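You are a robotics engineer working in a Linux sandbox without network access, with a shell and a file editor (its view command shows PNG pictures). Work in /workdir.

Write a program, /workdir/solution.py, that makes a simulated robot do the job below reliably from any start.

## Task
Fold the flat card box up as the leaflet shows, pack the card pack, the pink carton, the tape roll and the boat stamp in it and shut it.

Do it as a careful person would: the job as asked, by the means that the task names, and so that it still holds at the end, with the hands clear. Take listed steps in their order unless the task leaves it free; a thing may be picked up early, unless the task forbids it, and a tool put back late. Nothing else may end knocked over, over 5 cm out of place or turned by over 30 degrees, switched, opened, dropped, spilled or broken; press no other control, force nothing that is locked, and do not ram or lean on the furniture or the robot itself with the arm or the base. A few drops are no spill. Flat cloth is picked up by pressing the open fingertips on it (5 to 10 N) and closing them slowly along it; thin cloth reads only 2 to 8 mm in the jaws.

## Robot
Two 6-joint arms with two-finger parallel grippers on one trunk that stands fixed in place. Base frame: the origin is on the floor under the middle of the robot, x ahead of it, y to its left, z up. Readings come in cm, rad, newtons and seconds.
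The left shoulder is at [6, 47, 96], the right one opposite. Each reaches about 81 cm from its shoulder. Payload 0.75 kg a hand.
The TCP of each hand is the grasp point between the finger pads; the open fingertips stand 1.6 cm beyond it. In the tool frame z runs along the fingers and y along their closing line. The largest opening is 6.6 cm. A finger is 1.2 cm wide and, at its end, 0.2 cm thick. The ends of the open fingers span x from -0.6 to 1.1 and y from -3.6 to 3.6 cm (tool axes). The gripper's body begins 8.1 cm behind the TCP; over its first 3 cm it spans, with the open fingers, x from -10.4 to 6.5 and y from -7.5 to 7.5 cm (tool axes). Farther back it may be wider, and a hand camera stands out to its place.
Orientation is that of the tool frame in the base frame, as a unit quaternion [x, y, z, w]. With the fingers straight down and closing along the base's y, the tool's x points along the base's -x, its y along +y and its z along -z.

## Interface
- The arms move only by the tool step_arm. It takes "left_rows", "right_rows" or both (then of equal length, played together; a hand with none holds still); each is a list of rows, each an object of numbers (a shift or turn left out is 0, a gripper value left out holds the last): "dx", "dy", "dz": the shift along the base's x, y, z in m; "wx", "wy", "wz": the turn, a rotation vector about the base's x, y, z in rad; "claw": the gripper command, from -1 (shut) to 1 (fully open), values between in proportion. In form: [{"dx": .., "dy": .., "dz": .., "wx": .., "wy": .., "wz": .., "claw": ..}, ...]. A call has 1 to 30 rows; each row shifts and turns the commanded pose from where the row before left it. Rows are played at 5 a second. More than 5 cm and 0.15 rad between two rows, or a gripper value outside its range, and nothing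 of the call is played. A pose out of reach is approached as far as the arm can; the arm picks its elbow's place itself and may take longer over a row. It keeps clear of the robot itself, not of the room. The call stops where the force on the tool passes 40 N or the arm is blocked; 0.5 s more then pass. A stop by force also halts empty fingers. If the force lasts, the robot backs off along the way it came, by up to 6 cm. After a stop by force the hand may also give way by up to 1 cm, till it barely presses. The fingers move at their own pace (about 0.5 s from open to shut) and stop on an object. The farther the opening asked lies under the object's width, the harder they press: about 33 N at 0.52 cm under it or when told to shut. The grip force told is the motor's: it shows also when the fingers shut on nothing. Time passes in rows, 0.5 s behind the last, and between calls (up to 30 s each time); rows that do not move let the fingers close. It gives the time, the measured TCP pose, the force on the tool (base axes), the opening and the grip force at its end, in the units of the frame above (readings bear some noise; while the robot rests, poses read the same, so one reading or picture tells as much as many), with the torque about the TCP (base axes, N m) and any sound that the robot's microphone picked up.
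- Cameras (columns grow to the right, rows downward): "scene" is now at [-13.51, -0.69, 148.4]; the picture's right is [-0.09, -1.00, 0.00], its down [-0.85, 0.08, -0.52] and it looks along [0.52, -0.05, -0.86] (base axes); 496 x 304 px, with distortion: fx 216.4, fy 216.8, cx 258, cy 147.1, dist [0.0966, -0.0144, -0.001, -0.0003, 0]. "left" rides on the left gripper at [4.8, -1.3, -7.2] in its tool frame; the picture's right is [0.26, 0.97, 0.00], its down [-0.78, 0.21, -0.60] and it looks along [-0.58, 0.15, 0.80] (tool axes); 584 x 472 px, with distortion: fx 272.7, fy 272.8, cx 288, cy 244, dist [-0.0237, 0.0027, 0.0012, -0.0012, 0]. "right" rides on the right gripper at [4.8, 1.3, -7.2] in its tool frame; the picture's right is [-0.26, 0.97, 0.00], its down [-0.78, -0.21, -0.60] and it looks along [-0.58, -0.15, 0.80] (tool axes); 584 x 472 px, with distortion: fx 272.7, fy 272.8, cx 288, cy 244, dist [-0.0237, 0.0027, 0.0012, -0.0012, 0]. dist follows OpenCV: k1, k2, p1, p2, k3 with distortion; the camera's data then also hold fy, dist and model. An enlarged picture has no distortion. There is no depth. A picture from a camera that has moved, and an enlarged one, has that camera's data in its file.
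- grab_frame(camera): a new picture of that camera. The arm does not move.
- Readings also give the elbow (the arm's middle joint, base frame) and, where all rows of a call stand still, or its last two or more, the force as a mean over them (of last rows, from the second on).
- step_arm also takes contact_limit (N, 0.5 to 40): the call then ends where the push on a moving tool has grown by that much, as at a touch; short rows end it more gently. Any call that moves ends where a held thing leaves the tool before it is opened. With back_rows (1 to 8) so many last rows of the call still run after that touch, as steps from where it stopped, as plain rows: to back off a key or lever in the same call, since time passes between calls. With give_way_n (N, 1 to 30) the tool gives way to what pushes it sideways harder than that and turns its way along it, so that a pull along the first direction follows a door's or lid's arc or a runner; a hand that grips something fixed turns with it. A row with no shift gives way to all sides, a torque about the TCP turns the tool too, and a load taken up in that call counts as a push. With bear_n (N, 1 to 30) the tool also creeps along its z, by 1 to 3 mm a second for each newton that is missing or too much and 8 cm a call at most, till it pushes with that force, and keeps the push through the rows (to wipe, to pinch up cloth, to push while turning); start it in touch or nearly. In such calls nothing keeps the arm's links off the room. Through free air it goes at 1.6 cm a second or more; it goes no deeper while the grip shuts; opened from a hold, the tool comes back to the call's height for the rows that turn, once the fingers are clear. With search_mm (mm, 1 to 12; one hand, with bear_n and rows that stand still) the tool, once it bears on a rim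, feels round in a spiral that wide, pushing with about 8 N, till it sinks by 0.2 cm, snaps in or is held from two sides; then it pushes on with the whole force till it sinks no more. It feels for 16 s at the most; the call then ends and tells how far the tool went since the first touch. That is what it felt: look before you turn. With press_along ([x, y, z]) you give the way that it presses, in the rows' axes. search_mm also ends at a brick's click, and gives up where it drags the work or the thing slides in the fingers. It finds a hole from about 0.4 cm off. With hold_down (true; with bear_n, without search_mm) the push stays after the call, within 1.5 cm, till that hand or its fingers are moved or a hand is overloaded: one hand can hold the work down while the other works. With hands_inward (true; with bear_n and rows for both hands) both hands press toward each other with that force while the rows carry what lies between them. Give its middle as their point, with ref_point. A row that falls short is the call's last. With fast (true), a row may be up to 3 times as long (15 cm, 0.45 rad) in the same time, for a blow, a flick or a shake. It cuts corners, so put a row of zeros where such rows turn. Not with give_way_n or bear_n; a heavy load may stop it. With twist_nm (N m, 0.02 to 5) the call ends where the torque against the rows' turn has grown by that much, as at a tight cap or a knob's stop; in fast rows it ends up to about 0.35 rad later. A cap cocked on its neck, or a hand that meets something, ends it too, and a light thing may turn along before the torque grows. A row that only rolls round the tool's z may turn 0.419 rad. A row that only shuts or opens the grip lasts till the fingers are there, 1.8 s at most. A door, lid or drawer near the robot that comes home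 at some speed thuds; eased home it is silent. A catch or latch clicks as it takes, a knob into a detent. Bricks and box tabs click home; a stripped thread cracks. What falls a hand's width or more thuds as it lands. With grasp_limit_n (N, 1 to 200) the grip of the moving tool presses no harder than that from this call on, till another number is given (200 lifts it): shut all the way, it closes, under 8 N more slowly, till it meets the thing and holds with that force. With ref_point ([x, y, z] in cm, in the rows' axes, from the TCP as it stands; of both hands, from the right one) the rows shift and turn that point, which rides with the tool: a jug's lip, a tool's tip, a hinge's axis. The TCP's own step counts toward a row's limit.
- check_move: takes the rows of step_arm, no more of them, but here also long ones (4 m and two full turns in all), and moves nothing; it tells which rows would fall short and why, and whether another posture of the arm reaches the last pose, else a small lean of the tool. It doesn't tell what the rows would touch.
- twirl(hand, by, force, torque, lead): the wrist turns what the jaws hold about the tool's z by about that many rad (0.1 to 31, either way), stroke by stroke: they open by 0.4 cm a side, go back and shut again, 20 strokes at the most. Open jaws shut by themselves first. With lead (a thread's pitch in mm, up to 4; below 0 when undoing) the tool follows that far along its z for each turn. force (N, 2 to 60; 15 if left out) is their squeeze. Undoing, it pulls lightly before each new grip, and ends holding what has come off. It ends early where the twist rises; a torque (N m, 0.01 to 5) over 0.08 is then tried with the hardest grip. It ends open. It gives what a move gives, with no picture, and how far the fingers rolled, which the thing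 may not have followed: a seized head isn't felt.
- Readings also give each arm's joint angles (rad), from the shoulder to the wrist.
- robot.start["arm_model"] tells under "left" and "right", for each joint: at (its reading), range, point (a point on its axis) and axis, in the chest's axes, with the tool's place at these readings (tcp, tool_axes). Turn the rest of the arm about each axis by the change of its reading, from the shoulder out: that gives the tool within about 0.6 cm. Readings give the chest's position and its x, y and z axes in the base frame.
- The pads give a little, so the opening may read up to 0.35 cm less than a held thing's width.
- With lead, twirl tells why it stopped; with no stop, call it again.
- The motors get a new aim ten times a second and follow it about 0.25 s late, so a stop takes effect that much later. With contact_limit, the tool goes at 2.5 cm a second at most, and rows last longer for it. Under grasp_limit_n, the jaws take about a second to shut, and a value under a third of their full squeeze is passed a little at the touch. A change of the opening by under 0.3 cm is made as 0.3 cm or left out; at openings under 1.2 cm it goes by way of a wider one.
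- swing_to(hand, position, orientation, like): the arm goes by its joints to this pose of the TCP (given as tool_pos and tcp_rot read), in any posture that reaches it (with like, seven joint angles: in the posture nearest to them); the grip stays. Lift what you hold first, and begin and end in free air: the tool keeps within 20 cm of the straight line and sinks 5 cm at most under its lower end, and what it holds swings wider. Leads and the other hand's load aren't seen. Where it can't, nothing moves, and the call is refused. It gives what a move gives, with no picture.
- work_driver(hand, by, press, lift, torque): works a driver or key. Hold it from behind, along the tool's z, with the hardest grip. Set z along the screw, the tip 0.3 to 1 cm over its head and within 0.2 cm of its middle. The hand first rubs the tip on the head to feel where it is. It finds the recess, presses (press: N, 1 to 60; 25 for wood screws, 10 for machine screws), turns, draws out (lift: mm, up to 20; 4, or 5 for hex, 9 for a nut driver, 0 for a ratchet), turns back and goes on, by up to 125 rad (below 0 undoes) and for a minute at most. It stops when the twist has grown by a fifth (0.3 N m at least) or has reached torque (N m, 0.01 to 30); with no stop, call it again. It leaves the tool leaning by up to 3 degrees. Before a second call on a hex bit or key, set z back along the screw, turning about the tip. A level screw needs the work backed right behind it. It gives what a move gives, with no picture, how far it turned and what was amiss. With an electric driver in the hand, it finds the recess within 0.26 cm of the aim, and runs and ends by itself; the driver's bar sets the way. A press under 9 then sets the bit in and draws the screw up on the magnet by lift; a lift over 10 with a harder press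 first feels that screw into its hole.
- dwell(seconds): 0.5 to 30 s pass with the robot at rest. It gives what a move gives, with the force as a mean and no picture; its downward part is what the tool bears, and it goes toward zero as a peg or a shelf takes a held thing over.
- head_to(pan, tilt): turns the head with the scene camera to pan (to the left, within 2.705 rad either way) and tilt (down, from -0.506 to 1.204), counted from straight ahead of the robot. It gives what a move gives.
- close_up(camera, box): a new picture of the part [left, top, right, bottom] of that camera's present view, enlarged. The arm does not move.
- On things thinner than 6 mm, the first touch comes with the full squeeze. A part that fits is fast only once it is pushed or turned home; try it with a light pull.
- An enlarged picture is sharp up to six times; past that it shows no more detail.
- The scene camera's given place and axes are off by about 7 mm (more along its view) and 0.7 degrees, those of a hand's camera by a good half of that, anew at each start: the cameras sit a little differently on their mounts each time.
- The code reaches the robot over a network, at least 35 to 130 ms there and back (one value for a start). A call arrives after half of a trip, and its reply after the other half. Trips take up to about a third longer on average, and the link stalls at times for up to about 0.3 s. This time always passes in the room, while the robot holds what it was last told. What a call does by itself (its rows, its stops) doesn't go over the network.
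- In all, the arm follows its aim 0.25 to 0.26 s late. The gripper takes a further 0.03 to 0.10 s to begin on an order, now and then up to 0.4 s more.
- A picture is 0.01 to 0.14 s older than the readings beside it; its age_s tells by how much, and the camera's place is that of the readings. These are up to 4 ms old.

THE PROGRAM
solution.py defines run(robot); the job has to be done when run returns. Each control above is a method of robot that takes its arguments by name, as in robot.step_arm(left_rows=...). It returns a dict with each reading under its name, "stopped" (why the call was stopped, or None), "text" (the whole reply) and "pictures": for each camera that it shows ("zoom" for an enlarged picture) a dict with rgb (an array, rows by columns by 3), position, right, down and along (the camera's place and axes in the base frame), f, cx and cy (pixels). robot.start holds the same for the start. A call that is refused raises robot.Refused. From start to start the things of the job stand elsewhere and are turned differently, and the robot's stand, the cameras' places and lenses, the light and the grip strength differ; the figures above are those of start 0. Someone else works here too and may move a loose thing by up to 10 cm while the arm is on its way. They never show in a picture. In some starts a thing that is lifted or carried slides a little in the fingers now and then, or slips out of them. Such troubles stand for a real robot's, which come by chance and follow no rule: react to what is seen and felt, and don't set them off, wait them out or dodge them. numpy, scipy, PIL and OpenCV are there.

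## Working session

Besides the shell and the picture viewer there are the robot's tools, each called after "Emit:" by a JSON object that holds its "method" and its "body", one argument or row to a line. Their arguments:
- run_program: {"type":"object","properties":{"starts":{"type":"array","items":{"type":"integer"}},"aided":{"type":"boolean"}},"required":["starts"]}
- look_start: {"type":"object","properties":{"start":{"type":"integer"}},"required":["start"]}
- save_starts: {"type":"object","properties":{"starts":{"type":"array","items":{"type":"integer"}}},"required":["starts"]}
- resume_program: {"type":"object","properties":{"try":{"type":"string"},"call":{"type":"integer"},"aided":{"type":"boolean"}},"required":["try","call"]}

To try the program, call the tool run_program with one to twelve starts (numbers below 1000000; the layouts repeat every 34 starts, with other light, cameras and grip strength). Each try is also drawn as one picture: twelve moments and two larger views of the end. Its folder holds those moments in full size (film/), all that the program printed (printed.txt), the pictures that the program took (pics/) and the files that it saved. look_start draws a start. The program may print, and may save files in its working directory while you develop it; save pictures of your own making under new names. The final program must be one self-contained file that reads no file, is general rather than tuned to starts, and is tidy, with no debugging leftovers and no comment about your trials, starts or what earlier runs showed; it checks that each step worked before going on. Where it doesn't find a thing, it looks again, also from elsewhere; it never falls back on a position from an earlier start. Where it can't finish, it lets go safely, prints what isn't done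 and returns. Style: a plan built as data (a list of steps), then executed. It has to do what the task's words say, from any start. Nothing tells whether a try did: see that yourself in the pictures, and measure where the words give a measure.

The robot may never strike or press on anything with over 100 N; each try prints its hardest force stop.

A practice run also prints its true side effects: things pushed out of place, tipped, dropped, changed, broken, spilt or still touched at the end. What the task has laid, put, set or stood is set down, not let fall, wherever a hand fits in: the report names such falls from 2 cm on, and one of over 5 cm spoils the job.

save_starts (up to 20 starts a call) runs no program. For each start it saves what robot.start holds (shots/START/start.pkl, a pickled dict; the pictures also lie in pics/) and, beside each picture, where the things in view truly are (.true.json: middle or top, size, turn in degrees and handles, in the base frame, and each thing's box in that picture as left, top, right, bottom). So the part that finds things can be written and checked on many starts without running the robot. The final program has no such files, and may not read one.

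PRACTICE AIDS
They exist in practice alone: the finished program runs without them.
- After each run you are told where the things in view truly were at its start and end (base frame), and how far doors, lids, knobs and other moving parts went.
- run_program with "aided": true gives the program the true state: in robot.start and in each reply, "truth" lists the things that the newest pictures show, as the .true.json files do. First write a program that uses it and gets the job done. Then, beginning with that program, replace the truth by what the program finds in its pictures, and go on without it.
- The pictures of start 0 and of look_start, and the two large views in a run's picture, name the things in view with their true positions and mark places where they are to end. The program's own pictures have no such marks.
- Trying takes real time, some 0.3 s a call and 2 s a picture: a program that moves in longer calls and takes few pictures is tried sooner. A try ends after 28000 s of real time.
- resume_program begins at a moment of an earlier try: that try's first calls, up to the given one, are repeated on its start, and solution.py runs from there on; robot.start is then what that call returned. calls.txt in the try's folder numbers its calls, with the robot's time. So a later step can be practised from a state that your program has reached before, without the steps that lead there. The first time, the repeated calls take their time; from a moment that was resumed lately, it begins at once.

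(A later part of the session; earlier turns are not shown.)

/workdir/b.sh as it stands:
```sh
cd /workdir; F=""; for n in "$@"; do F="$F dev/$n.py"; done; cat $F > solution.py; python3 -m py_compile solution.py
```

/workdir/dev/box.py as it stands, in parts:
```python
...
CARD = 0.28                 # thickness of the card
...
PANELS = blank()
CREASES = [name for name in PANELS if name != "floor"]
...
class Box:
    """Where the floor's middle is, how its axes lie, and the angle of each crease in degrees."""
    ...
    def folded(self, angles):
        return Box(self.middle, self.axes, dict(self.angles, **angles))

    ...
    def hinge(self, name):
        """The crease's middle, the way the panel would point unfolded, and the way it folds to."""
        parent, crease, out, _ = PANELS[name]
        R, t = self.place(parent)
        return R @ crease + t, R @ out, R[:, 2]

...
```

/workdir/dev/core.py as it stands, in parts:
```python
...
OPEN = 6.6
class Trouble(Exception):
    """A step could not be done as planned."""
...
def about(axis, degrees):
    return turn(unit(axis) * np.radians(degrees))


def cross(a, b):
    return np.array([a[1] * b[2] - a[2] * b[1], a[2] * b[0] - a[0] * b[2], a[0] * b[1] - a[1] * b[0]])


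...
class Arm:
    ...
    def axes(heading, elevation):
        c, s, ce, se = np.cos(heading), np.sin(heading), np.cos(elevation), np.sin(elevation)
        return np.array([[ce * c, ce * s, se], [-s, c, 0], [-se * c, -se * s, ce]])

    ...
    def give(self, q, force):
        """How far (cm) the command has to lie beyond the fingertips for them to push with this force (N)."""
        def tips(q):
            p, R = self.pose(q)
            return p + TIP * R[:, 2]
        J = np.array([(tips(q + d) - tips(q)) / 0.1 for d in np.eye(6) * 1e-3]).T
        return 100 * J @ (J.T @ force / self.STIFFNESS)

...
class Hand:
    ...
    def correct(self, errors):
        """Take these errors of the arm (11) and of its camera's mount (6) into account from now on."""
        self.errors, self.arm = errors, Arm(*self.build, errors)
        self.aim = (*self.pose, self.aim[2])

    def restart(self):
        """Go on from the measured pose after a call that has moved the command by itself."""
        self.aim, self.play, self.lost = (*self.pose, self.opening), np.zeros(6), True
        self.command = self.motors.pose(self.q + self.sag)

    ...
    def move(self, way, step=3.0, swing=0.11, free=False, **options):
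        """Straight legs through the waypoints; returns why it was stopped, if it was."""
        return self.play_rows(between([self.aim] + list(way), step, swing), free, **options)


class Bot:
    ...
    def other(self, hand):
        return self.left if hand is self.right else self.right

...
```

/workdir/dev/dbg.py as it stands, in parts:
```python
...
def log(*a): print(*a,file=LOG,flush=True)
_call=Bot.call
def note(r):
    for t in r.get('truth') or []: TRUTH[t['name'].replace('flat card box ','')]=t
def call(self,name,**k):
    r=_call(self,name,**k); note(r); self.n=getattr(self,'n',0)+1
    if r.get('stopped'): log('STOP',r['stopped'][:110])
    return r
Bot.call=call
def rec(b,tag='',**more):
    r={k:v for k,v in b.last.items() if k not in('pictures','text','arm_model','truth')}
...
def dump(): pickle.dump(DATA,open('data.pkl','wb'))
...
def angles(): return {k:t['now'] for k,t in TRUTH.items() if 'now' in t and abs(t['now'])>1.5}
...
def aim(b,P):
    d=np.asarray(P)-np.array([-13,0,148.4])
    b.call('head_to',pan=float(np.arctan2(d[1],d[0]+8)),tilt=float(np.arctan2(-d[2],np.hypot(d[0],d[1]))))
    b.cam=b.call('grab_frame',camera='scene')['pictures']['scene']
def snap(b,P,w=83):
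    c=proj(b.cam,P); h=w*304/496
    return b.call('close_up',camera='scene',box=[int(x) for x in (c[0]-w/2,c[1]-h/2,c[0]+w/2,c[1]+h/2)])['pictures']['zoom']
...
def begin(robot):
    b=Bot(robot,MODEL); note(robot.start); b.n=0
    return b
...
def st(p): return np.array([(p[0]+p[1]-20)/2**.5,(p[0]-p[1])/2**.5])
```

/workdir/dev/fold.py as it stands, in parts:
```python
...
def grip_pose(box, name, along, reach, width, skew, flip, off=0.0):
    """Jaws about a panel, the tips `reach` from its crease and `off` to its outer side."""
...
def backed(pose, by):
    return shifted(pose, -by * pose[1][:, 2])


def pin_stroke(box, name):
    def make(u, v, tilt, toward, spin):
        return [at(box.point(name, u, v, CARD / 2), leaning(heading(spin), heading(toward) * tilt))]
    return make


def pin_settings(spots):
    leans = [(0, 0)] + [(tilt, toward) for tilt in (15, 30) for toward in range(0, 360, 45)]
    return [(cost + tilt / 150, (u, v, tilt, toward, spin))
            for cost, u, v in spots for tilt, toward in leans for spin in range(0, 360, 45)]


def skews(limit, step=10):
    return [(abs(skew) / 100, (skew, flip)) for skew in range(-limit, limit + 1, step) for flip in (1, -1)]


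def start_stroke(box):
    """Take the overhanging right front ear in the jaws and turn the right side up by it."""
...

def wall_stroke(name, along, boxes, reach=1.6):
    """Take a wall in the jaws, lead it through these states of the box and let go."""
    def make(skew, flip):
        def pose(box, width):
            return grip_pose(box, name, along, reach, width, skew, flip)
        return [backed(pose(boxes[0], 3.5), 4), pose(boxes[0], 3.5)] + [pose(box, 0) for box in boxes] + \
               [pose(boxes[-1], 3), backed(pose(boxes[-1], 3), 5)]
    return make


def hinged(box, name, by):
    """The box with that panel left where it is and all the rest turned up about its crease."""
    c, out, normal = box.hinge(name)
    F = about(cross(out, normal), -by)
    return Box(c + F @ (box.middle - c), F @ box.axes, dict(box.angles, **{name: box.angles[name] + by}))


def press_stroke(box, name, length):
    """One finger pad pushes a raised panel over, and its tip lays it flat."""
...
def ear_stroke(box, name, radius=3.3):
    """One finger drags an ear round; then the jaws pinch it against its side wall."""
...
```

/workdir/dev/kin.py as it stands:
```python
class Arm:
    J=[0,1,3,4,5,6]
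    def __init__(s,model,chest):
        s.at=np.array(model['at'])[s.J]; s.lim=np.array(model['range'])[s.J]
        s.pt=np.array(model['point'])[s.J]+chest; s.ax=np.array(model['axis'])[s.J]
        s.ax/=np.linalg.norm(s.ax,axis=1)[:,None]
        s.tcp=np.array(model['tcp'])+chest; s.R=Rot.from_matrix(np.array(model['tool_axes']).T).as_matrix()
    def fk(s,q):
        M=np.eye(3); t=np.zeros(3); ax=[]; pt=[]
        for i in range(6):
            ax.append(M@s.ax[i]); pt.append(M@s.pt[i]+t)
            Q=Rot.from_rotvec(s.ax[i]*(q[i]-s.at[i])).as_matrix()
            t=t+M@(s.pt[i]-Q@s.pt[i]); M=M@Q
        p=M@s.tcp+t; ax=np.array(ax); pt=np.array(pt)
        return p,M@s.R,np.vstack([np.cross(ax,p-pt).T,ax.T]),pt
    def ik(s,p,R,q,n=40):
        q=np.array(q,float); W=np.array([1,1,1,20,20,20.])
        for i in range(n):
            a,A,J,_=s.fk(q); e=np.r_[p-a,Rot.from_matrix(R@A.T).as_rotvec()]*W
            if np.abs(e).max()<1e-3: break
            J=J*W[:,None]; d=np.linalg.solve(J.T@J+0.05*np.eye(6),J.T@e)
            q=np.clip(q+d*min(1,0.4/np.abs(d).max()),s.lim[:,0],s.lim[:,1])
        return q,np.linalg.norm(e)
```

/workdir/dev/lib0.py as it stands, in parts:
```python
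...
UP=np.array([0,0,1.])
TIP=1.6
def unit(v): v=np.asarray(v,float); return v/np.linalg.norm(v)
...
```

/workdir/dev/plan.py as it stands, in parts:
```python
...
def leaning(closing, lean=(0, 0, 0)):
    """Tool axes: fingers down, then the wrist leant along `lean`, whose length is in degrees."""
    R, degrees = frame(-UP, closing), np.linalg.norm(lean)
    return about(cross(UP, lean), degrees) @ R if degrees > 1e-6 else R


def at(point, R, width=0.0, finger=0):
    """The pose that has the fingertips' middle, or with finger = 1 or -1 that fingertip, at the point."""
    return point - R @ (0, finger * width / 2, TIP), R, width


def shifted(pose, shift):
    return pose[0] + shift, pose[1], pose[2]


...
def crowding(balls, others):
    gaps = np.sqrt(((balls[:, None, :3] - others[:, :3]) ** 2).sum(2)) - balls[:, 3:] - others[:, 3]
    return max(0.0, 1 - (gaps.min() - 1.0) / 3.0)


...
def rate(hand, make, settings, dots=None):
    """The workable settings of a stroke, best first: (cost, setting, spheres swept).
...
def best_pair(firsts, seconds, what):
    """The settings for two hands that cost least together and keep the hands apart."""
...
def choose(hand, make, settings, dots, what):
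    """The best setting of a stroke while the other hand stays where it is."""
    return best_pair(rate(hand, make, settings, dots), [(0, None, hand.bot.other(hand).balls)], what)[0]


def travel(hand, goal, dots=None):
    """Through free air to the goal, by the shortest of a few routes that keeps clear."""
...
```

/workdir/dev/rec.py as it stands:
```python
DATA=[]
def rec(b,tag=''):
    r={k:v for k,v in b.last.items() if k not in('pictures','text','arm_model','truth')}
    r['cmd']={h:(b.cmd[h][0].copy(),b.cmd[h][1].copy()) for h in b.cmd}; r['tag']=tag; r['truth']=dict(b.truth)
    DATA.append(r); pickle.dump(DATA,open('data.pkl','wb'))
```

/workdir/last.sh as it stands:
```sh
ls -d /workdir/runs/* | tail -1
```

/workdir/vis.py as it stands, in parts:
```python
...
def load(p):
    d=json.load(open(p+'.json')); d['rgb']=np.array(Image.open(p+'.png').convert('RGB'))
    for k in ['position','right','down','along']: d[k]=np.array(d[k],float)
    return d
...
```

View /workdir/tmp/a.png

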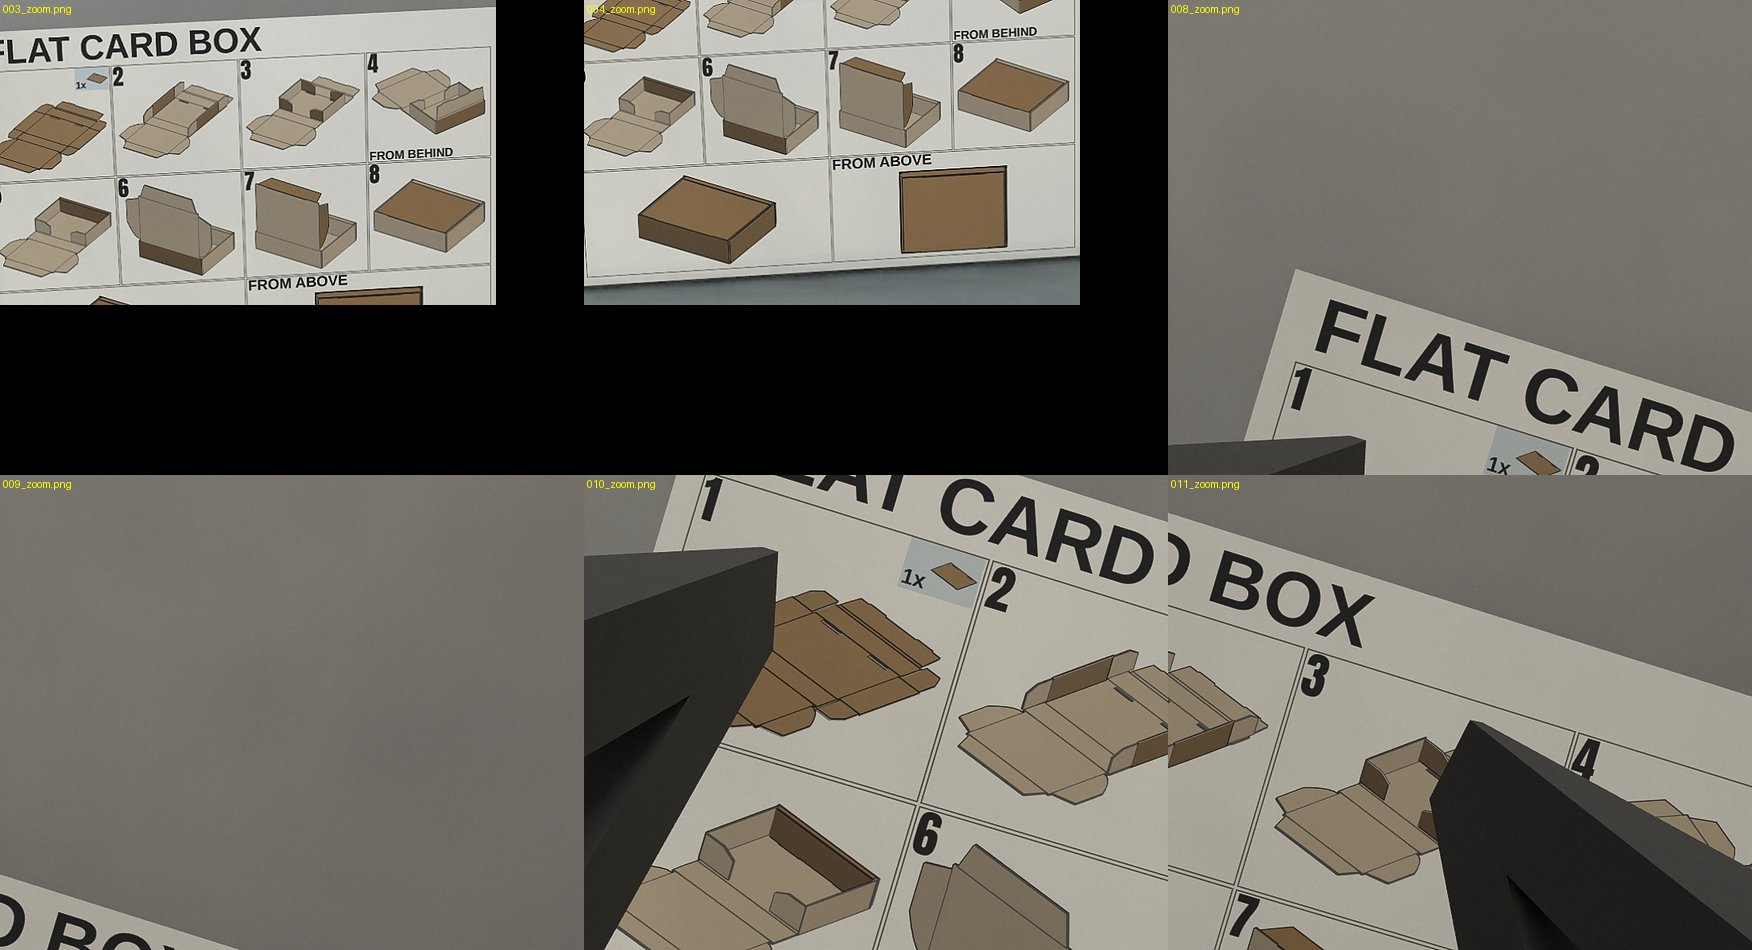

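```bash
cd /workdir; mkdir -p dev/old; mv dev/e[0-9]*.py dev/kin.py dev/lib0.py dev/rec.py dev/old/; cp dev/x.py dev/y.py dev/old/
cat > dev/moves.py <<'EOF'


# ---------------------------------------------------------------- plain moves

PARK = {"left": np.array([30.0, 42.0, 100.0]), "right": np.array([34.0, -30.0, 100.0])}
STILL = [{"dx": 0.0}]


def natural(hand, point, spin=0.0):
    """Tool axes that lean toward the shoulder only as far as the reach needs."""
    back = (hand.arm.shoulder - point) * (1, 1, 0)
    lean = np.clip((np.linalg.norm(back) - 55) * 2.6, 0, 45)
    return leaning(about(UP, spin) @ cross(back, UP), unit(back) * lean)


def park(hand, dots=None):
    place = PARK[hand.side]
    if np.linalg.norm(hand.pose[0] - place) > 4:
        travel(hand, (place, natural(hand, place), OPEN), dots)


def lead(hand, way, step=0.8, free=False):
    """Follow the poses; where the opening changes much, the hand waits for its fingers."""
    poses, width = [], hand.aim[2]
    for pose in way:
        poses += [pose] * (3 if abs(pose[2] - width) > 1.4 else 1)
        width = pose[2]
    if hand.move(poses, step, 0.08, free):
        raise Trouble(f"the {hand.side} hand was stopped")


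def settle(hand, pose):
    for _ in range(4):
        lead(hand, [pose], 1.0, True)
        if np.linalg.norm(hand.pose[0] - pose[0]) < 0.15:
            break


def hover(hand, pose, dots, height=6.0):
    travel(hand, shifted(pose, UP * height), dots)


def alight(hand, pose):
    lead(hand, [shifted(pose, UP * 2)], 3.0, True)
    settle(hand, pose)


def bear(hand, newtons, direction=-UP, **options):
    """Creep on till the fingertips push that hard in this direction."""
    along = unit(hand.arm.give(hand.q, direction))
    hand.bot.call("step_arm", **{hand.side + "_rows": STILL * 10}, bear_n=newtons, press_along=along.tolist(), **options)
    hand.restart()


def pin(hand, pose, newtons=20):
    """From above the pose, set the fingertips down and keep them pushing."""
    alight(hand, shifted(pose, UP * 0.6))
    bear(hand, newtons, hold_down=True)


def rise(hand, by=7.0):
    p, R = hand.pose
    lead(hand, [(p + unit(UP - R[:, 2]) * by, R, hand.aim[2])], 3.0, True)
EOF
cat > dev/x.py <<'EOF'
Z=np.zeros(3); DOWN=[0,0,-1]
def run(robot):
    try: go(robot)
    except Trouble as e: log('TROUBLE',e)
    finally: dump()
def fromst(s,t): return np.array([10+(s+t)/2**.5,10+(s-t)/2**.5,74.14])
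def setup(robot):
    b=begin(robot); b.table_edge=20/2**.5
    g=[(57+a,-9+c,z) for a in range(-12,13,2) for c in range(-12,13,2) for z in (75,76.7) if np.hypot(a,c)<(12 if z==75 else 9.5)]
    l=[np.array([43,52,74])+np.array([27,-32,0])*t+np.array([0.38,0.32,0.87])*z for t in np.linspace(0,1,20) for z in range(0,30,2)]
    b.things=np.array(g+l,float); return b
def see(b,fresh=True):
    if fresh: b.call('grab_frame',camera='scene')
    t=TRUTH['flat card box']; B=about(UP,t['yaw']); ang={k:v['now'] for k,v in TRUTH.items() if k in CREASES}
    X=Box(Z,np.eye(3),ang); A=[Z];C=[t['centre']]
    for n in CREASES:
        if n in FRESH and (PANELS[n][0] in FRESH or PANELS[n][0]=='floor') and PANELS[n][0] in('floor','left side','right side','back wall','front wall'):
            c,o,nn=X.hinge(n); ax=cross(o,nn); a=np.array(TRUTH[n]['axis'],float); p=np.array(TRUTH[n]['pivot'],float)
            if PANELS[n][0]=='floor': A+=[c]; C+=[p]; AX.append((ax,a))
    A,C=np.array(A),np.array(C,float); V=[(x-A.mean(0),y-C.mean(0)) for x,y in zip(A,C)]
    for ax,a in AX: V.append((ax*8,a*8*np.sign((B@ax)@a)))
    AX.clear(); V.append((np.array([3.,0,0]),B[:,0]*3))
    if t['tilt']<1: V.append((UP*50,UP*50))
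    else: V.append((UP,UP))
    R=Rotation.align_vectors([y for x,y in V],[x for x,y in V])[0].as_matrix()
    m=C.mean(0)-R@A.mean(0)
    if t['tilt']<1 and m[2]<74.2: m[2]=74.14
    return Box(m,R,ang)
AX=[]
def brief(X): return '%s yaw %.0f z %.1f tilt %.0f %s'%(st(X.middle),X.yaw,X.middle[2],np.degrees(np.arccos(min(1,X.axes[2,2]))),' '.join('%s:%d'%(SHORT[k],round(v)) for k,v in X.angles.items() if abs(v)>2.5))
SHORT={k:''.join(w[0] for w in k.split()) for k in CREASES}; SHORT['lid']='lid'; SHORT['lid flap']='flap'
def rp(b,h,t):
    X=see(b,False); p,R=h.pose
    log('  ',b.n,t,h.side[0],np.round(X.axes.T@(p+R[:,2]*TIP-X.middle),1),'err',np.round(X.axes.T@(p-h.aim[0]),1),'w',h.opening,h.grip,np.round(X.axes.T@h.force),brief(X))
def look(b,tag=''):
    dots=b.box.dots() if hasattr(b,'box') else None
    for h in (b.left,b.right): park(h,dots)
    X=see(b); z=snap(b,X.middle+X.axes[:,1]*4,130); X=see(b,False); DATA.append(dict(pic=z,truth=dict(TRUTH),tag=tag,box=(X.middle,X.axes,X.angles))); log('LOOK',b.n,tag,brief(X)); b.box=X; return X
def shot(b,w=110):
    X=see(b,False); z=snap(b,X.middle+UP*2,w); X=see(b,False); DATA.append(dict(pic=z,truth=dict(TRUTH),tag='busy',box=(X.middle,X.axes,X.angles),balls=[h.balls for h in (b.left,b.right)]))
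_lead=lead
EACH=[2]
def lead(h,way,step=0.8,free=False):
    if free: return _lead(h,way,step,free)
    for i in range(0,len(way),EACH[0]):
        try: _lead(h,way[i:i+EACH[0]],step)
        finally: rp(h.bot,h,'.')
_bear=bear
def bear(h,*a,**k): _bear(h,*a,**k); rp(h.bot,h,'bear')
def go(robot):
    b=setup(robot)
    for h in (b.left,b.right): h.correct(np.array(CAL[(START,h.side)]))
    X=see(b); aim(b,np.array([33,5,74.]))
    try: job(b)
    finally: log('end',b.n)
EOF
python3 - <<'EOF'
s=open('/workdir/dev/dbg.py').read()
s=s.replace("""def note(r):
    for t in r.get('truth') or []: TRUTH[t['name'].replace('flat card box ','')]=t""","""FRESH=set()
def note(r):
    if r.get('truth'): FRESH.clear()
    for t in r.get('truth') or []: n=t['name'].replace('flat card box ',''); TRUTH[n]=t; FRESH.add(n)""")
s=s.replace("""    if r.get('stopped'): log('STOP',r['stopped'][:110])""","""    if r.get('stopped'): log('STOP',r['stopped'][:110])
    for line in r.get('text','').split('\\n'):
        if any(w in line for w in ('click','thud','sound','crack')): log('SOUND',line[:160])""")
open('/workdir/dev/dbg.py','w').write(s)
s=open('/workdir/dev/fold.py').read()
s=s.replace('''        def pose(box, width):
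            return grip_pose(box, name, along, reach, width, skew, flip)
        return [backed(pose(boxes[0], 3.5), 4), pose(boxes[0], 3.5)] + [pose(box, 0) for box in boxes] + \\
               [pose(boxes[-1], 3), backed(pose(boxes[-1], 3), 5)]''','''        def pose(box, width):
            low = np.clip((75 - box.angles[name]) / 25, 0, 1)
            return grip_pose(box, name, along, reach, width, skew, flip, -0.22 * low * width)
        return [backed(pose(boxes[0], 3), 4), pose(boxes[0], 3)] + [pose(box, 0) for box in boxes] + \\
               [pose(boxes[-1], 2), backed(pose(boxes[-1], 2), 5)]''').replace("boxes, reach=1.6","boxes, reach=2.0")
open('/workdir/dev/fold.py','w').write(s)
EOF
cat > dev/steps.py <<'EOF'


# ---------------------------------------------------------------- the steps

def slide(bot, goal, yaw):
    """Both hands bear on the blank and draw it over the table."""
    hands, down = (bot.left, bot.right), dict(bear_n=6, press_along=[0, 0, -1])
    spots = {bot.left: ((-2, 16), 0), bot.right: ((4, 0), 120)}
    box = look(bot)
    for attempt in range(4):
        log('slide', brief(box))
        if np.linalg.norm(box.middle - goal) < 1.0 and abs(box.yaw - yaw) < 3:
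            break
        ways = {}
        for hand, (spot, spin) in spots.items():
            path = [box.middle + (goal - box.middle) * t + about(UP, box.yaw + (yaw - box.yaw) * t) @ (*spot, CARD / 2)
                    for t in np.linspace(0, 1, 15)]
            ways[hand] = [at(point, natural(hand, point, spin)) for point in path]
        if attempt == 0:
            for hand in hands:
                hover(hand, ways[hand][0], box.dots())
                alight(hand, shifted(ways[hand][0], UP * 0.6))
            bot.call("step_arm", left_rows=STILL * 8, right_rows=STILL * 8, **down)
        rows = {}
        for hand in hands:
            hand.restart()
            off = hand.pose[0] - ways[hand][0][0]
            rows[hand] = hand.rows([shifted(pose, off) for pose in ways[hand][1:]])
        count = max(map(len, rows.values()))
        bot.call("step_arm", **{hand.side + "_rows": r + STILL * (count - len(r)) for hand, r in rows.items()}, **down)
        for hand in hands:
            hand.restart()
        box = see(bot)
    for hand in hands:
        rise(hand)


def pinned(hand, make, settings, dots, box, panel, spots, what, pin_dots=None):
    """Choose a stroke and a hold for the other hand, set the hold, and bring the hand to the stroke's start."""
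    holder, hold = hand.bot.other(hand), pin_stroke(box, panel)
    setting, spot = best_pair(rate(hand, make, settings, dots),
                              rate(holder, hold, pin_settings(spots), box.dots() if pin_dots is None else pin_dots), what)
    way = make(*setting)
    hover(hand, way[0], box.dots())
    hover(holder, hold(*spot)[0], box.dots())
    pin(holder, hold(*spot)[0])
    alight(hand, way[0])
    return setting, way


def start_side(bot):
    box = look(bot)
    _, way = pinned(bot.right, start_stroke(box), skews(30), None, box, "floor", [(0, -2, 4), (0, 2, 5), (0.02, -6, 4)],
                    "lift the right side")
    lead(bot.right, way[1:])
    rise(bot.right)
    rise(bot.left)


def carry(bot, hand, name, goal, yaw, along=-1):
    box = look(bot)
    make = wall_stroke(name, along, [box, Box(goal, about(UP, yaw), box.angles)])
    way = make(*choose(hand, make, skews(40), None, "move the box"))
    hover(hand, way[0], box.dots())
    alight(hand, way[0])
    lead(hand, way[1:])
    rise(hand)


def start_left_side(bot):
    box = look(bot)
    angle = box.angles["right side"]
    up = [hinged(box, "left side", a).folded({"right side": angle - a * 0.2}) for a in (0, 10, 20, 30, 40, 50, 60, 70, 62, 54, 46, 38)]
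    down = [hinged(box, "left side", a) for a in (30, 20, 10, 0)]
    setting, way = pinned(bot.right, wall_stroke("right side", -1.5, up + down), skews(40), None, box, "left side",
                          [(0, -11, v) for v in (0, 4, -4)], "lift the left side", np.vstack([b.dots() for b in up[:8:2]]))
    lead(bot.right, way[1:2 + len(up)], 1.5)
    shot(bot)
    rise(bot.left)
    lead(bot.right, way[2 + len(up):], 1.5)
    rise(bot.right)


def press_side(bot, hand, name):
    box = look(bot)
    sign = 1 if "left" in name else -1
    settings = [(abs(skew) / 100 + abs(last - 20) / 200 + abs(first - 25) / 200 + abs(along) / 100, (along, first, last, skew, flip))
                for along in (-3, 0, 3) for first in (15, 30) for last in (10, 25) for skew in range(-30, 31, 15) for flip in (1, -1)]
    others = box.dots([n for n in PANELS if not n.startswith(name.split()[0])])
    _, way = pinned(hand, press_stroke(box, name, 4.33), settings, others, box, "floor",
                    [(0, sign * 3, v) for v in (-4, 0, 4)], "fold the " + name)
    lead(hand, way[1:])
    bear(hand, 25)
    shot(bot)
    p, R = hand.pose
    out = box.hinge(name)[1]
    lead(hand, [(p + UP * z + out * x, R, 4.0) for x, z in ((1, 3), (3, 5), (3, 9))], 2.0, True)
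    rise(bot.other(hand))
EOF
cat > dev/e.py <<'EOF'
START=1
def job(b):
    slide(b,fromst(7.8,19),-52)
    start_side(b)
    carry(b,b.right,'right side',fromst(12,19.5),-50)
    start_left_side(b)
    press_side(b,b.right,'right side')
    press_side(b,b.left,'left side')
    look(b)
EOF
cat > bx.sh <<'EOF'
cd /workdir; ./b.sh core box plan fold moves steps cal dbg x e
EOF
chmod +x bx.sh; ./bx.sh
```

```text
(no output)
```

Emit:
{"method": "run_program", "body": {
  "starts": [1],
  "aided": true
}}

```text
start 1: the program ran to its end; ended at 231 s after 126 calls; force stops 1, the hardest at 46 N; side effects: order box is still touched; order box left side is still touched; order box left front ear is still touched; picture: runs/034_start1/film.png
truly, at the start (base frame, cm): flat card box middle [37.4, 11.7, 74.1], turned -44.0 degrees; card pack middle [59.2, -4.0, 75.7], turned -43.0 degrees; flat card box inside top [37.5, 11.8, 74.3], turned -44.0 degrees; pink carton middle [65.4, -10.5, 75.7], turned -54.0 degrees; tape roll middle [52.0, -10.2, 75.7], turned 133.0 degrees; boat stamp middle [57.8, -16.4, 75.7], turned -37.0 degrees; flat card box right front ear middle [38.8, -2.3, 74.1], turned to -0.0 degrees (shut 90.0, open 0.0); flat card box left front ear middle [23.4, 12.8, 74.1], turned to -0.0 degrees (shut 90.0, open 0.0); flat card box front wall middle [31.3, 5.4, 74.1], turned to -0.0 degrees (shut 90.0, open 0.0); flat card box wall top middle [29.5, 3.6, 74.1], turned to -0.0 degrees (shut 90.0, open 0.0); flat card box inner wall middle [27.8, 1.9, 74.1], turned to 0.0 degrees (shut 90.0, open 0.0); flat card box left side middle [29.7, 19.3, 74.1], turned to 0.0 degrees (shut 90.0, open 0.0); flat card box left back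 ear middle [35.8, 25.5, 74.1], turned to 0.0 degrees (shut 90.0, open 0.0); flat card box right side middle [45.2, 4.2, 74.1], turned to 0.0 degrees (shut 90.0, open 0.0); flat card box back wall middle [43.6, 18.0, 74.1], turned to -0.0 degrees (shut 90.0, open 0.0); goods board middle [58.0, -10.0, 74.4], turned -47.0 degrees
truly, at the end (base frame, cm): flat card box middle [30.9, 5.9, 74.2], turned -50.0 degrees; card pack middle [59.2, -4.0, 75.7], turned -43.0 degrees; flat card box inside top [31.0, 6.0, 74.3], turned -50.0 degrees; pink carton middle [65.4, -10.5, 75.7], turned -54.0 degrees; tape roll middle [52.0, -10.2, 75.7], turned 133.0 degrees; boat stamp middle [57.8, -16.4, 75.7], turned -37.0 degrees; flat card box left side middle [24.6, 13.4, 76.0], turned to 58.7 degrees (shut 90.0, open 0.0); flat card box front wall middle [24.0, 0.3, 74.2], turned to 0.6 degrees (shut 90.0, open 0.0); flat card box left back ear middle [31.4, 19.0, 76.1], turned to 0.8 degrees (shut 90.0, open 0.0); flat card box right side middle [36.5, -1.0, 76.3], turned to 83.7 degrees (shut 90.0, open 0.0); flat card box wall top middle [22.1, -1.3, 74.2], turned to -0.9 degrees (shut 90.0, open 0.0); flat card box right front ear middle [30.7, -7.6, 76.1], turned to -31.1 degrees (shut 90.0, open 0.0); flat card box back wall middle [37.7, 11.5, 74.4], turned to 4.7 degrees (shut 90.0, open 0.0); flat card box inner wall middle [20.2, -2.9, 74.1], turned to -1.3 degrees (shut 90.0, open 0.0); flat card box left front ear middle [17.5, 7.9, 75.8], turned to -7.3 degrees (shut 90.0, open 0.0); flat card box left lid wing middle [38.0, 24.5, 75.4], turned to 12.2 degrees (shut 90.0, open 0.0)
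truly, parts that move: flat card box right front ear turns from 90 (shut) to 0 (open) degrees: -0 at the start, -55.7 to 11.8 on the way, -31.1 at the end; flat card box left front ear turns from 90 (shut) to 0 (open) degrees: -0 at the start, -8.2 to 0.1 on the way, -7.3 at the end; flat card box front wall turns from 90 (shut) to 0 (open) degrees: -0 at the start, -7.1 to 0.6 on the way, 0.6 at the end; flat card box wall top turns from 90 (shut) to 0 (open) degrees: -0 at the start, -1.4 to -0 on the way, -0.9 at the end; flat card box inner wall turns from 90 (shut) to 0 (open) degrees: 0 at the start, -1.5 to 0 on the way, -1.3 at the end; flat card box left side turns from 90 (shut) to 0 (open) degrees: 0 at the start, -0.1 to 60.2 on the way, 58.7 at the end; flat card box left back ear turns from 90 (shut) to 0 (open) degrees: 0 at the start, 0 to 2.5 on the way, 0.8 at the end; flat card box right side turns from 90 (shut) to 0 (open) degrees: 0 at the start, 0 to 154.5 on the way, 83.7 at the end
```

```bash
cd /workdir; cat $(./last.sh)/log.txt | cut -c1-200; tail -5 $(./last.sh)/printed.txt
```

```text
LOOK 7  [20.61 18.16] yaw -44 z 74.1 tilt 0 
slide [20.61 18.16] yaw -44 z 74.1 tilt 0 
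slide [10.5  19.18] yaw -50 z 74.1 tilt 0 
slide [ 8.09 19.12] yaw -52 z 74.1 tilt 0 
LOOK 27  [ 7.69 19.  ] yaw -52 z 74.1 tilt 0 
   chose lift the right side [0.   0.02 0.02] ((0, 1), (-6, 4, 0, 0, 135))
   32 bear l [-6.2  4.   0.1] err [0. 0. 0.] w 0.0 18.3 [ 1.  1. 29.] [ 7.68 18.99] yaw -52 z 74.1 tilt 0 
   36 . r [10.9 -8.6  0.8] err [0.7 0.4 0.1] w 2.6 1.1 [ 4.  6. -9.] [ 7.68 18.99] yaw -52 z 74.1 tilt 0 rs:6 rfe:12
   37 . r [10.  -8.6  2.1] err [0.6 0.4 0.7] w 0.21 23.9 [ 6. -0.  2.] [ 7.68 18.99] yaw -52 z 74.1 tilt 0 rs:58
   38 . r [ 8.8 -8.6  2.5] err [0.2 0.4 0.9] w 0.21 24.1 [  6. -12.  15.] [ 7.68 18.99] yaw -52 z 74.1 tilt 0 rs:88 rfe:3
   39 . r [ 9.  -8.6  2.5] err [0.3 0.4 0.9] w 0.21 24.1 [1. 4. 1.] [ 7.68 18.99] yaw -52 z 74.1 tilt 0 rs:84
   40 . r [10.3 -8.5  1.9] err [0.7 0.4 0.6] w 0.21 24.0 [ 5. -5. 12.] [ 7.68 18.99] yaw -52 z 74.1 tilt 0 rs:50
   41 . r [12.8 -8.7  5.6] err [0.1 0.2 0.4] w 3.0 0.1 [-1.  4. -6.] [ 7.68 18.99] yaw -52 z 74.1 tilt 0 rs:46
LOOK 47  [ 7.87 18.33] yaw -52 z 74.1 tilt 0 rs:46
   chose move the box [0.11 0.   0.  ] ((-10, -1), None)
   51 . r [10.2  0.9  1.6] err [-0.3  0.   0.2] w 0.21 24.3 [ 0. -6.  7.] [ 8.17 17.85] yaw -52 z 74.1 tilt 0 rs:45
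   52 . r [10.5  1.1  1.7] err [ 0.  -0.3 -0. ] w 1.99 0.0 [-1. -1. -4.] [11.67 18.72] yaw -50 z 74.1 tilt 0 rs:45
   53 . r [13.9  0.4  5.1] err [ 0.1 -0.2 -0.2] w 1.99 0.1 [ 1. 10. -5.] [11.67 18.72] yaw -50 z 74.1 tilt 0 rs:45
LOOK 57  [11.64 18.71] yaw -50 z 74.1 tilt 0 rs:45
   chose lift the left side [0.2 0.1 0. ] ((-20, 1), (-11, 4, 15, 45, 270))
   64 bear l [-11.3   4.1   0.2] err [0. 0. 0.] w 0.0 18.9 [ 2.  0. 31.] [11.65 18.72] yaw -50 z 74.1 tilt 0 rs:45
   70 . r [10.5  1.4  1.8] err [0.5 0.2 0.4] w 0.21 24.6 [  2. -13.  10.] [11.79 18.81] yaw -49 z 74.1 tilt 0 rs:44
   71 . r [10.5  1.3  1.8] err [ 0.5  0.1 -0.4] w 0.21 25.1 [-0.  2. -7.] [11.82 18.38] yaw -49 z 76.8 tilt 17 bw:5 rs:43 ls:17
   72 . r [10.6  1.3  1.8] err [ 0.6  0.  -0.5] w 0.21 24.4 [-3.  3. -6.] [11.94 17.03] yaw -49 z 79.4 tilt 36 bw:11 lid:5 rs:39 ls:37 llw:5
   73 . r [10.7  1.3  1.8] err [ 0.6  0.1 -0.9] w 0.21 24.3 [  3. -16. -10.] [12.15 15.03] yaw -49 z 81.4 tilt 54 fw:-4 bw:23 lid:7 rs:38 ls:55 llw:10
   74 . r [10.8  1.3  1.7] err [ 0.7  0.4 -0.4] w 0.21 24.1 [ 1. 15.  5.] [12.37 14.61] yaw -47 z 81.7 tilt 58 fw:-7 bw:23 lid:6 rs:34 ls:60 llw:22
   75 . r [10.8  1.3  1.7] err [ 0.7  0.4 -0.1] w 0.21 23.9 [-4. 16.  0.] [12.2  16.36] yaw -48 z 80.3 tilt 44 fw:-3 bw:13 lid:3 rs:36 ls:45 llw:15
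   76 . r [10.7  1.3  1.7] err [0.7 0.3 0.2] w 0.21 24.1 [-2. 14. -0.] [12.12 17.07] yaw -48 z 79.5 tilt 37 bw:9 rs:37 ls:38 llw:13
   79 . r [10.5  1.3  2. ] err [0.3 0.2 0.2] w 0.21 24.1 [0. 2. 2.] [11.88 18.05] yaw -49 z 77.1 tilt 18 bw:7 rs:46 ls:30 llw:12
   80 . r [10.5  1.4  1.9] err [0.2 0.2 0.5] w 0.21 24.3 [-0. -9.  7.] [11.6 18.5] yaw -48 z 74.1 tilt 0 bw:6 rs:44 ls:30 llw:12
   81 . r [13.8 -0.4  5. ] err [ 0.4  0.2 -0. ] w 1.99 0.0 [ 1.  9. -6.] [11.74 18.38] yaw -49 z 74.1 tilt 0 bw:6 rs:44 ls:30 llw:12
LOOK 86  [11.74 18.38] yaw -49 z 74.2 tilt 0 bw:6 rs:44 ls:30 llw:12
   chose fold the right side [0.08 0.1  0.13] ((3, 30, 25, 0, -1), (-3, 4, 15, 90, 135))
   91 bear l [-3.3  4.   0.1] err [0. 0. 0.] w 0.0 18.1 [ 1.  1. 28.] [11.74 18.38] yaw -49 z 74.1 tilt 0 bw:6 rs:44 ls:30 llw:12
   94 . r [ 9.3 -3.   2.8] err [ 0.  -0.1 -0.2] w 4.01 0.0 [ 0.  9. -7.] [11.71 18.41] yaw -49 z 74.1 tilt 0 bw:6 rs:44 ls:30 llw:12
   95 . r [ 8.4 -3.1  3.5] err [ 0.4 -0.2 -0.3] w 4.03 1.1 [ 1.  1. -6.] [11.71 18.41] yaw -49 z 74.1 tilt 0 bw:6 rs:62 ls:29 llw:12
   96 . r [ 7.8 -3.   3.7] err [ 0.9 -0.1 -0.3] w 4.05 0.7 [ 3. -0. -5.] [11.71 18.41] yaw -49 z 74.1 tilt 0 bw:6 rs:76 ls:29 llw:12
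   97 . r [ 7.  -2.8  3.7] err [1.4 0.1 0. ] w 4.05 1.6 [  6. -12.   4.] [11.71 18.41] yaw -49 z 74.1 tilt 0 bw:6 rs:91 rbe:-4 ls:29 llw:12
   98 . r [ 6.6 -2.5  3.2] err [1.9 0.5 0.2] w 4.07 1.8 [  6. -10.   5.] [11.71 18.41] yaw -49 z 74.1 tilt 0 bw:6 rs:103 rbe:-6 ls:29 llw:12
   99 . r [ 5.6 -2.3  2.5] err [1.6 0.6 0.4] w 4.03 1.6 [ 6. -9.  8.] [11.71 18.41] yaw -49 z 74.1 tilt 0 bw:5 rs:135 rbe:-6 ls:29 llw:12
   100 . r [ 5.5 -2.3  2.4] err [1.7 0.6 0.9] w 4.01 0.0 [  8. -14.  16.] [11.71 18.41] yaw -49 z 74.1 tilt 0 bw:5 rs:138 rfe:-6 rbe:-7 ls:29 llw:12
   101 bear r [ 5.3 -2.3  2. ] err [0. 0. 0.] w 3.91 0.0 [ 7. -4. 24.] [11.74 18.38] yaw -49 z 74.1 tilt 0 bw:5 rs:154 rfe:-52 rbe:-52 ls:29 llw:12
LOOK 108  [11.88 17.11] yaw -49 z 74.1 tilt 0 bw:5 rs:84 rfe:-31 rbe:-31 ls:29 llw:12
   chose fold the left side [0.39 0.   0.  ] ((3, 30, 25, 30, 1), (3, -4, 0, 0, 45))
   116 bear r [ 3.2 -4.3  0.3] err [0. 0. 0.] w 0.0 17.7 [-2.  7. 22.] [11.88 17.11] yaw -49 z 74.1 tilt 0 bw:5 rs:84 rfe:-31 rbe:-31 ls:29 llw:12
   120 . l [-10.    3.1   2.1] err [-0.   0.1 -0. ] w 3.97 0.2 [-2. -0. -6.] [11.88 17.11] yaw -49 z 74.1 tilt 0 bw:5 rs:84 rfe:-31 rbe:-31 ls:30 llw:12
   121 . l [-9.1  3.1  3.2] err [-0.3  0.1 -0.2] w 4.01 1.4 [-5.  1. -6.] [11.88 17.11] yaw -49 z 74.1 tilt 0 bw:5 rs:84 rfe:-31 rbe:-31 ls:49 llw:12
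   122 . l [-8.7  3.   3.3] err [-1.   0.  -0.5] w 4.18 4.4 [-16.   1.   2.] [11.91 17.14] yaw -49 z 74.1 tilt 0 bw:5 rs:84 rfe:-31 rbe:-31 ls:54 lfe:-6 llw:12
   123 . l [-8.1  2.8  2.9] err [-1.5 -0.1 -0.9] w 4.3 7.7 [-24.   2.   4.] [11.92 17.24] yaw -49 z 74.1 tilt 0 bw:5 rs:84 rfe:-31 rbe:-31 ls:58 lfe:-7 llw:12
   124 . l [-7.6  2.7  2.2] err [-2.  -0.2 -1.1] w 4.39 9.9 [-30.   1.   5.] [11.88 17.39] yaw -50 z 74.1 tilt 0 bw:5 rs:84 rfe:-31 rbe:-31 ls:60 lfe:-8 llw:12
   125 . l [-7.   2.5  1.3] err [-2.1 -0.4 -1.2] w 4.41 10.6 [-29.   2.   7.] [11.81 17.52] yaw -50 z 74.1 tilt 0 bw:5 rs:84 rfe:-31 rbe:-31 ls:60 lfe:-8 llw:12
STOP stopped in row 2 (left hand): the force on the tool passed its limit at 46 N (the readings are from after the 
   126 . l [-6.8  2.4  0.9] err [0. 0. 0.] w 4.51 1.0 [-2. -0.  2.] [11.82 17.68] yaw -50 z 74.1 tilt 0 bw:5 rs:84 rfe:-31 rbe:-31 ls:59 lfe:-7 llw:12
end 126
TROUBLE the left hand was stopped
```

View /workdir/runs/034_start1/film.png

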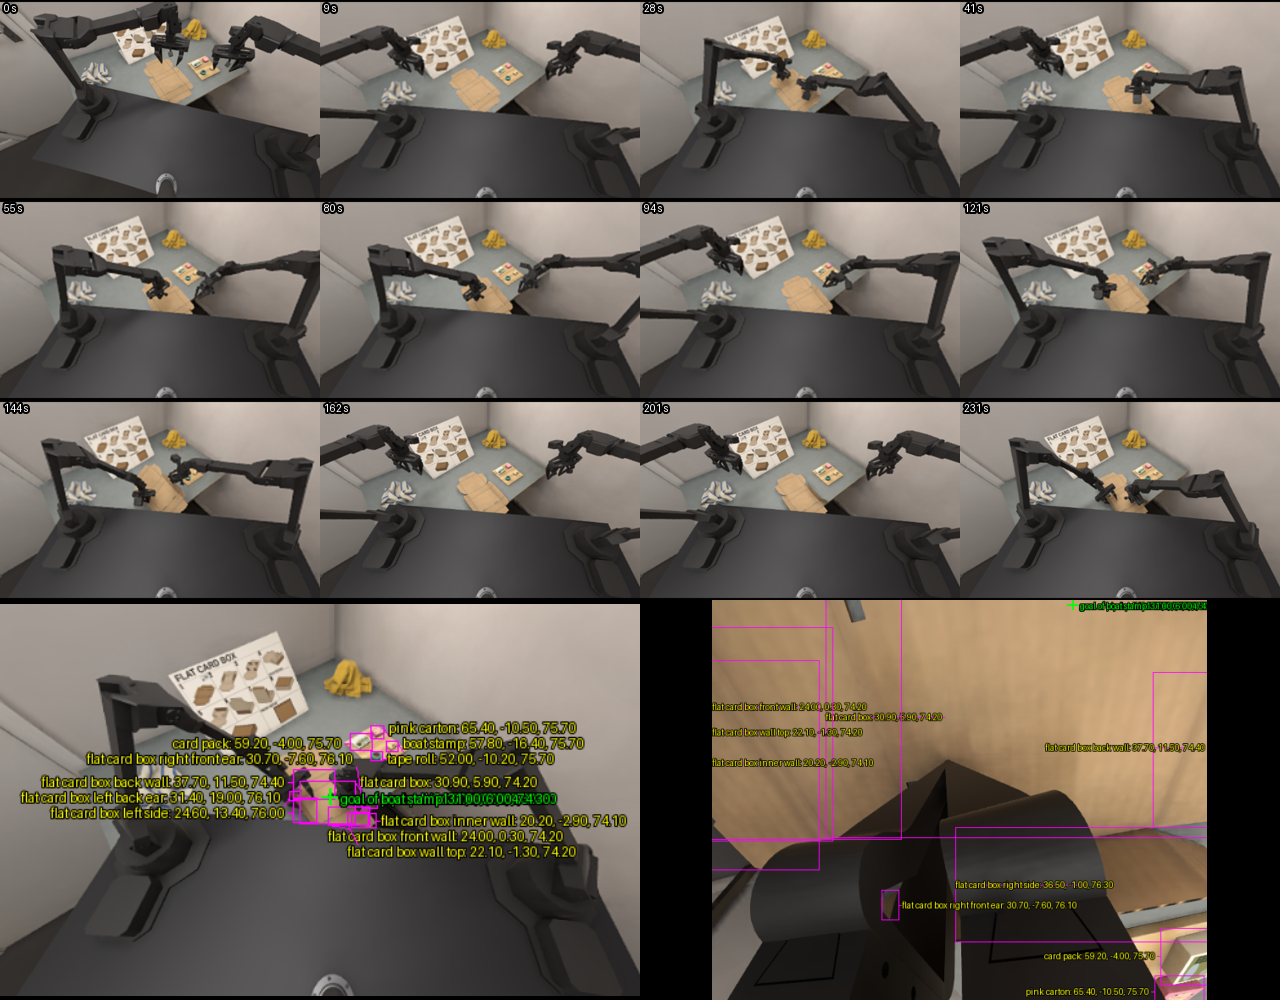

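```bash
cd /workdir; cat > tmp/off.py <<'EOF'
import sys,pickle,os,time
os.chdir('/workdir/tmp')
exec(''.join(open('/workdir/dev/%s.py'%n).read() for n in 'core box plan fold moves steps dbg x'.split()))
class Fake: start=pickle.load(open('/workdir/shots/1/start.pkl','rb'))
b=setup(Fake); L,H=b.left,b.right
def log(*a): pass
LONG={v:k for k,v in SHORT.items()}
def XY(x,y,yaw,**a): return Box((x,y,74.14),about(UP,yaw),{LONG[k]:v for k,v in a.items()})
def BX(s,t,yaw,**a): return XY(*fromst(s,t)[:2],yaw,**a)
def pair(h,make,S,dots,X,panel,spots,pdots=None,short=False):
    A=rate(h,make,S,dots)
    if not A: return 'A-'
    B=rate(b.other(h),pin_stroke(X,panel),pin_settings(spots),X.dots() if pdots is None else pdots)
    if not B: return 'B-'
    try: s=best_pair(A,B,'')
    except Trouble: return 'AB'
    a=[x for x in A if x[1]==s[0]][0]; c=[x for x in B if x[1]==s[1]][0]; v=a[0]+c[0]+crowding(a[2],c[2])**2
    return '%.2f'%v if short else '%.2f %s %s'%(v,s[0],s[1])
def tmax(X): return max(st(p)[1] for p in X.dots() if st(p)[0]>9)
EOF
cat > tmp/s1.py <<'EOF'
exec(open('/workdir/tmp/off.py').read())
SP=[(abs(skew) / 100 + abs(last - 20) / 200 + abs(first - 25) / 200 + abs(along) / 100, (along, first, last, skew, flip)) for along in (-3, 0, 3) for first in (15, 30) for last in (10, 25) for skew in range(-30, 31, 15) for flip in (1, -1)]
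SE=[(abs(sk)/100+abs(le)/100,(sk,le,fl)) for sk in range(-30,31,10) for le in (-20,-10,0,10,20) for fl in (1,-1)]
for x,y,yaw in [(35,9,-50),(35,5,-50),(35,1,-50),(35,9,-65),(35,5,-65),(35,1,-65),(34,6,-80),(34,2,-80),(35,3,-35),(35,-1,-35),(34,0,-25)]:
    out=[]
    X=XY(x,y,yaw,rs=45,ls=30)
    for h,n in ((H,'right side'),(L,'left side')):
        sg=1 if 'left' in n else -1
        out.append(pair(h,press_stroke(X,n,4.33),SP,X.dots([k for k in PANELS if not k.startswith(n.split()[0])]),X,'floor',[(0,sg*3,v) for v in (-4,0,4)],short=True))
    X=XY(x,y,yaw,rs=84,ls=84,rfe=-31,rbe=-31,lfe=-31,lbe=-31)
    for n in ('right front ear','right back ear','left front ear','left back ear'):
        su=-1 if 'right' in n else 1; sv=1 if 'front' in n else -1
        spots=[(0,su*u,sv*v) for u,v in ((5,4),(0,4),(5,-2))]
        out.append('/'.join(pair(h,ear_stroke(X,n),SE,X.dots(),X,'floor',spots,short=True) for h in (L,H)))
    print(x,y,yaw,'xmin %.1f tmax %.1f'%(min(XY(x,y,yaw,ls=45).dots(['left front ear'])[:,0].min(),X.dots(['left front ear'])[:,0].min()),tmax(XY(x,y,yaw,rs=45,ls=30))),out,flush=True)
EOF
time python3 tmp/s1.py
```

```text
35 9 -50 xmin 18.8 tmax 31.9 ['0.31', '0.45', 'AB/0.07', '0.63/1.03', '0.60/A-', '0.10/A-']
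35 5 -50 xmin 18.8 tmax 34.7 ['0.19', '0.39', 'AB/0.00', '0.77/0.64', '0.60/0.91', '0.00/A-']
35 1 -50 xmin 18.8 tmax 37.6 ['0.19', '0.38', 'A-/0.00', 'A-/0.38', '0.54/0.96', '0.00/AB']
35 9 -65 xmin 19.5 tmax 36.7 ['0.24', '0.33', 'AB/0.10', '1.08/0.60', '0.40/A-', '0.10/A-']
35 5 -65 xmin 19.5 tmax 39.5 ['0.24', '0.33', 'AB/0.10', '1.53/0.32', '0.38/1.36', '0.04/A-']
35 1 -65 xmin 19.5 tmax 42.3 ['0.21', '0.33', 'A-/0.10', 'A-/0.21', '0.30/0.99', '0.04/AB']
34 6 -80 xmin 20.3 tmax 41.6 ['0.18', '0.30', 'AB/0.12', 'AB/0.20', '0.21/A-', '0.03/A-']
34 2 -80 xmin 20.3 tmax 44.4 ['0.18', '0.25', 'AB/0.12', 'AB/0.03', '0.18/1.74', '0.03/A-']
35 3 -35 xmin 18.8 tmax 35.0 ['0.32', '0.43', '2.42/0.10', '0.51/0.77', '0.99/1.07', '0.10/1.78']
35 -1 -35 xmin 18.8 tmax 37.3 ['0.20', '0.46', 'A-/0.10', '0.97/0.55', '0.90/1.33', '0.10/2.20']
34 0 -25 xmin 18.5 tmax 36.7 ['0.28', 'A-', '2.69/0.10', '0.51/0.79', '1.74/1.48', '0.19/2.16']
real	1m0.975s
user	1m1.059s
sys	0m0.044s
```

```bash
cd /workdir; cat >> dev/steps.py <<'EOF'


def fold_ear(bot, hand, name):
    box = look(bot)
    u, v = (-1 if "right" in name else 1), (1 if "front" in name else -1)
    settings = [(abs(skew) / 100 + abs(lean) / 100, (skew, lean, flip))
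                for skew in range(-30, 31, 10) for lean in range(-20, 21, 10) for flip in (1, -1)]
    _, way = pinned(hand, ear_stroke(box, name), settings, box.dots(), box, "floor",
                    [(0, u * a, v * b) for a, b in ((5, 4), (0, 4), (5, -2))], "fold the " + name)
    lead(hand, way[1:])
    shot(bot)
    p, R, _ = way[-1]
    lead(hand, [(p, R, 2.0), (p + UP * 5, R, 2.0)], 1.5)
    rise(hand, 3)
    rise(bot.other(hand))
EOF
cat > dev/e.py <<'EOF'
START=1
def job(b):
    carry(b,b.right,'right side',np.array([35,5,74.14]),-50)
    press_side(b,b.right,'right side')
    press_side(b,b.left,'left side')
    fold_ear(b,b.right,'right front ear')
    fold_ear(b,b.left,'left back ear')
    fold_ear(b,b.left,'left front ear')
    fold_ear(b,b.right,'right back ear')
    look(b)
EOF
sed -i 's/^EACH=\[2\]/EACH=[3]/' dev/x.py; ./bx.sh; sed -n 80,90p runs/034_start1/calls.txt | cut -c1-150
```

```text
80 148.7 s step_arm
81 150.7 s step_arm
82 151.9 s step_arm
83 158.0 s step_arm
84 161.8 s step_arm
85 161.9 s grab_frame
86 162.1 s close_up
87 166.4 s step_arm
88 171.9 s step_arm
89 172.7 s step_arm
90 173.9 s step_arm
```

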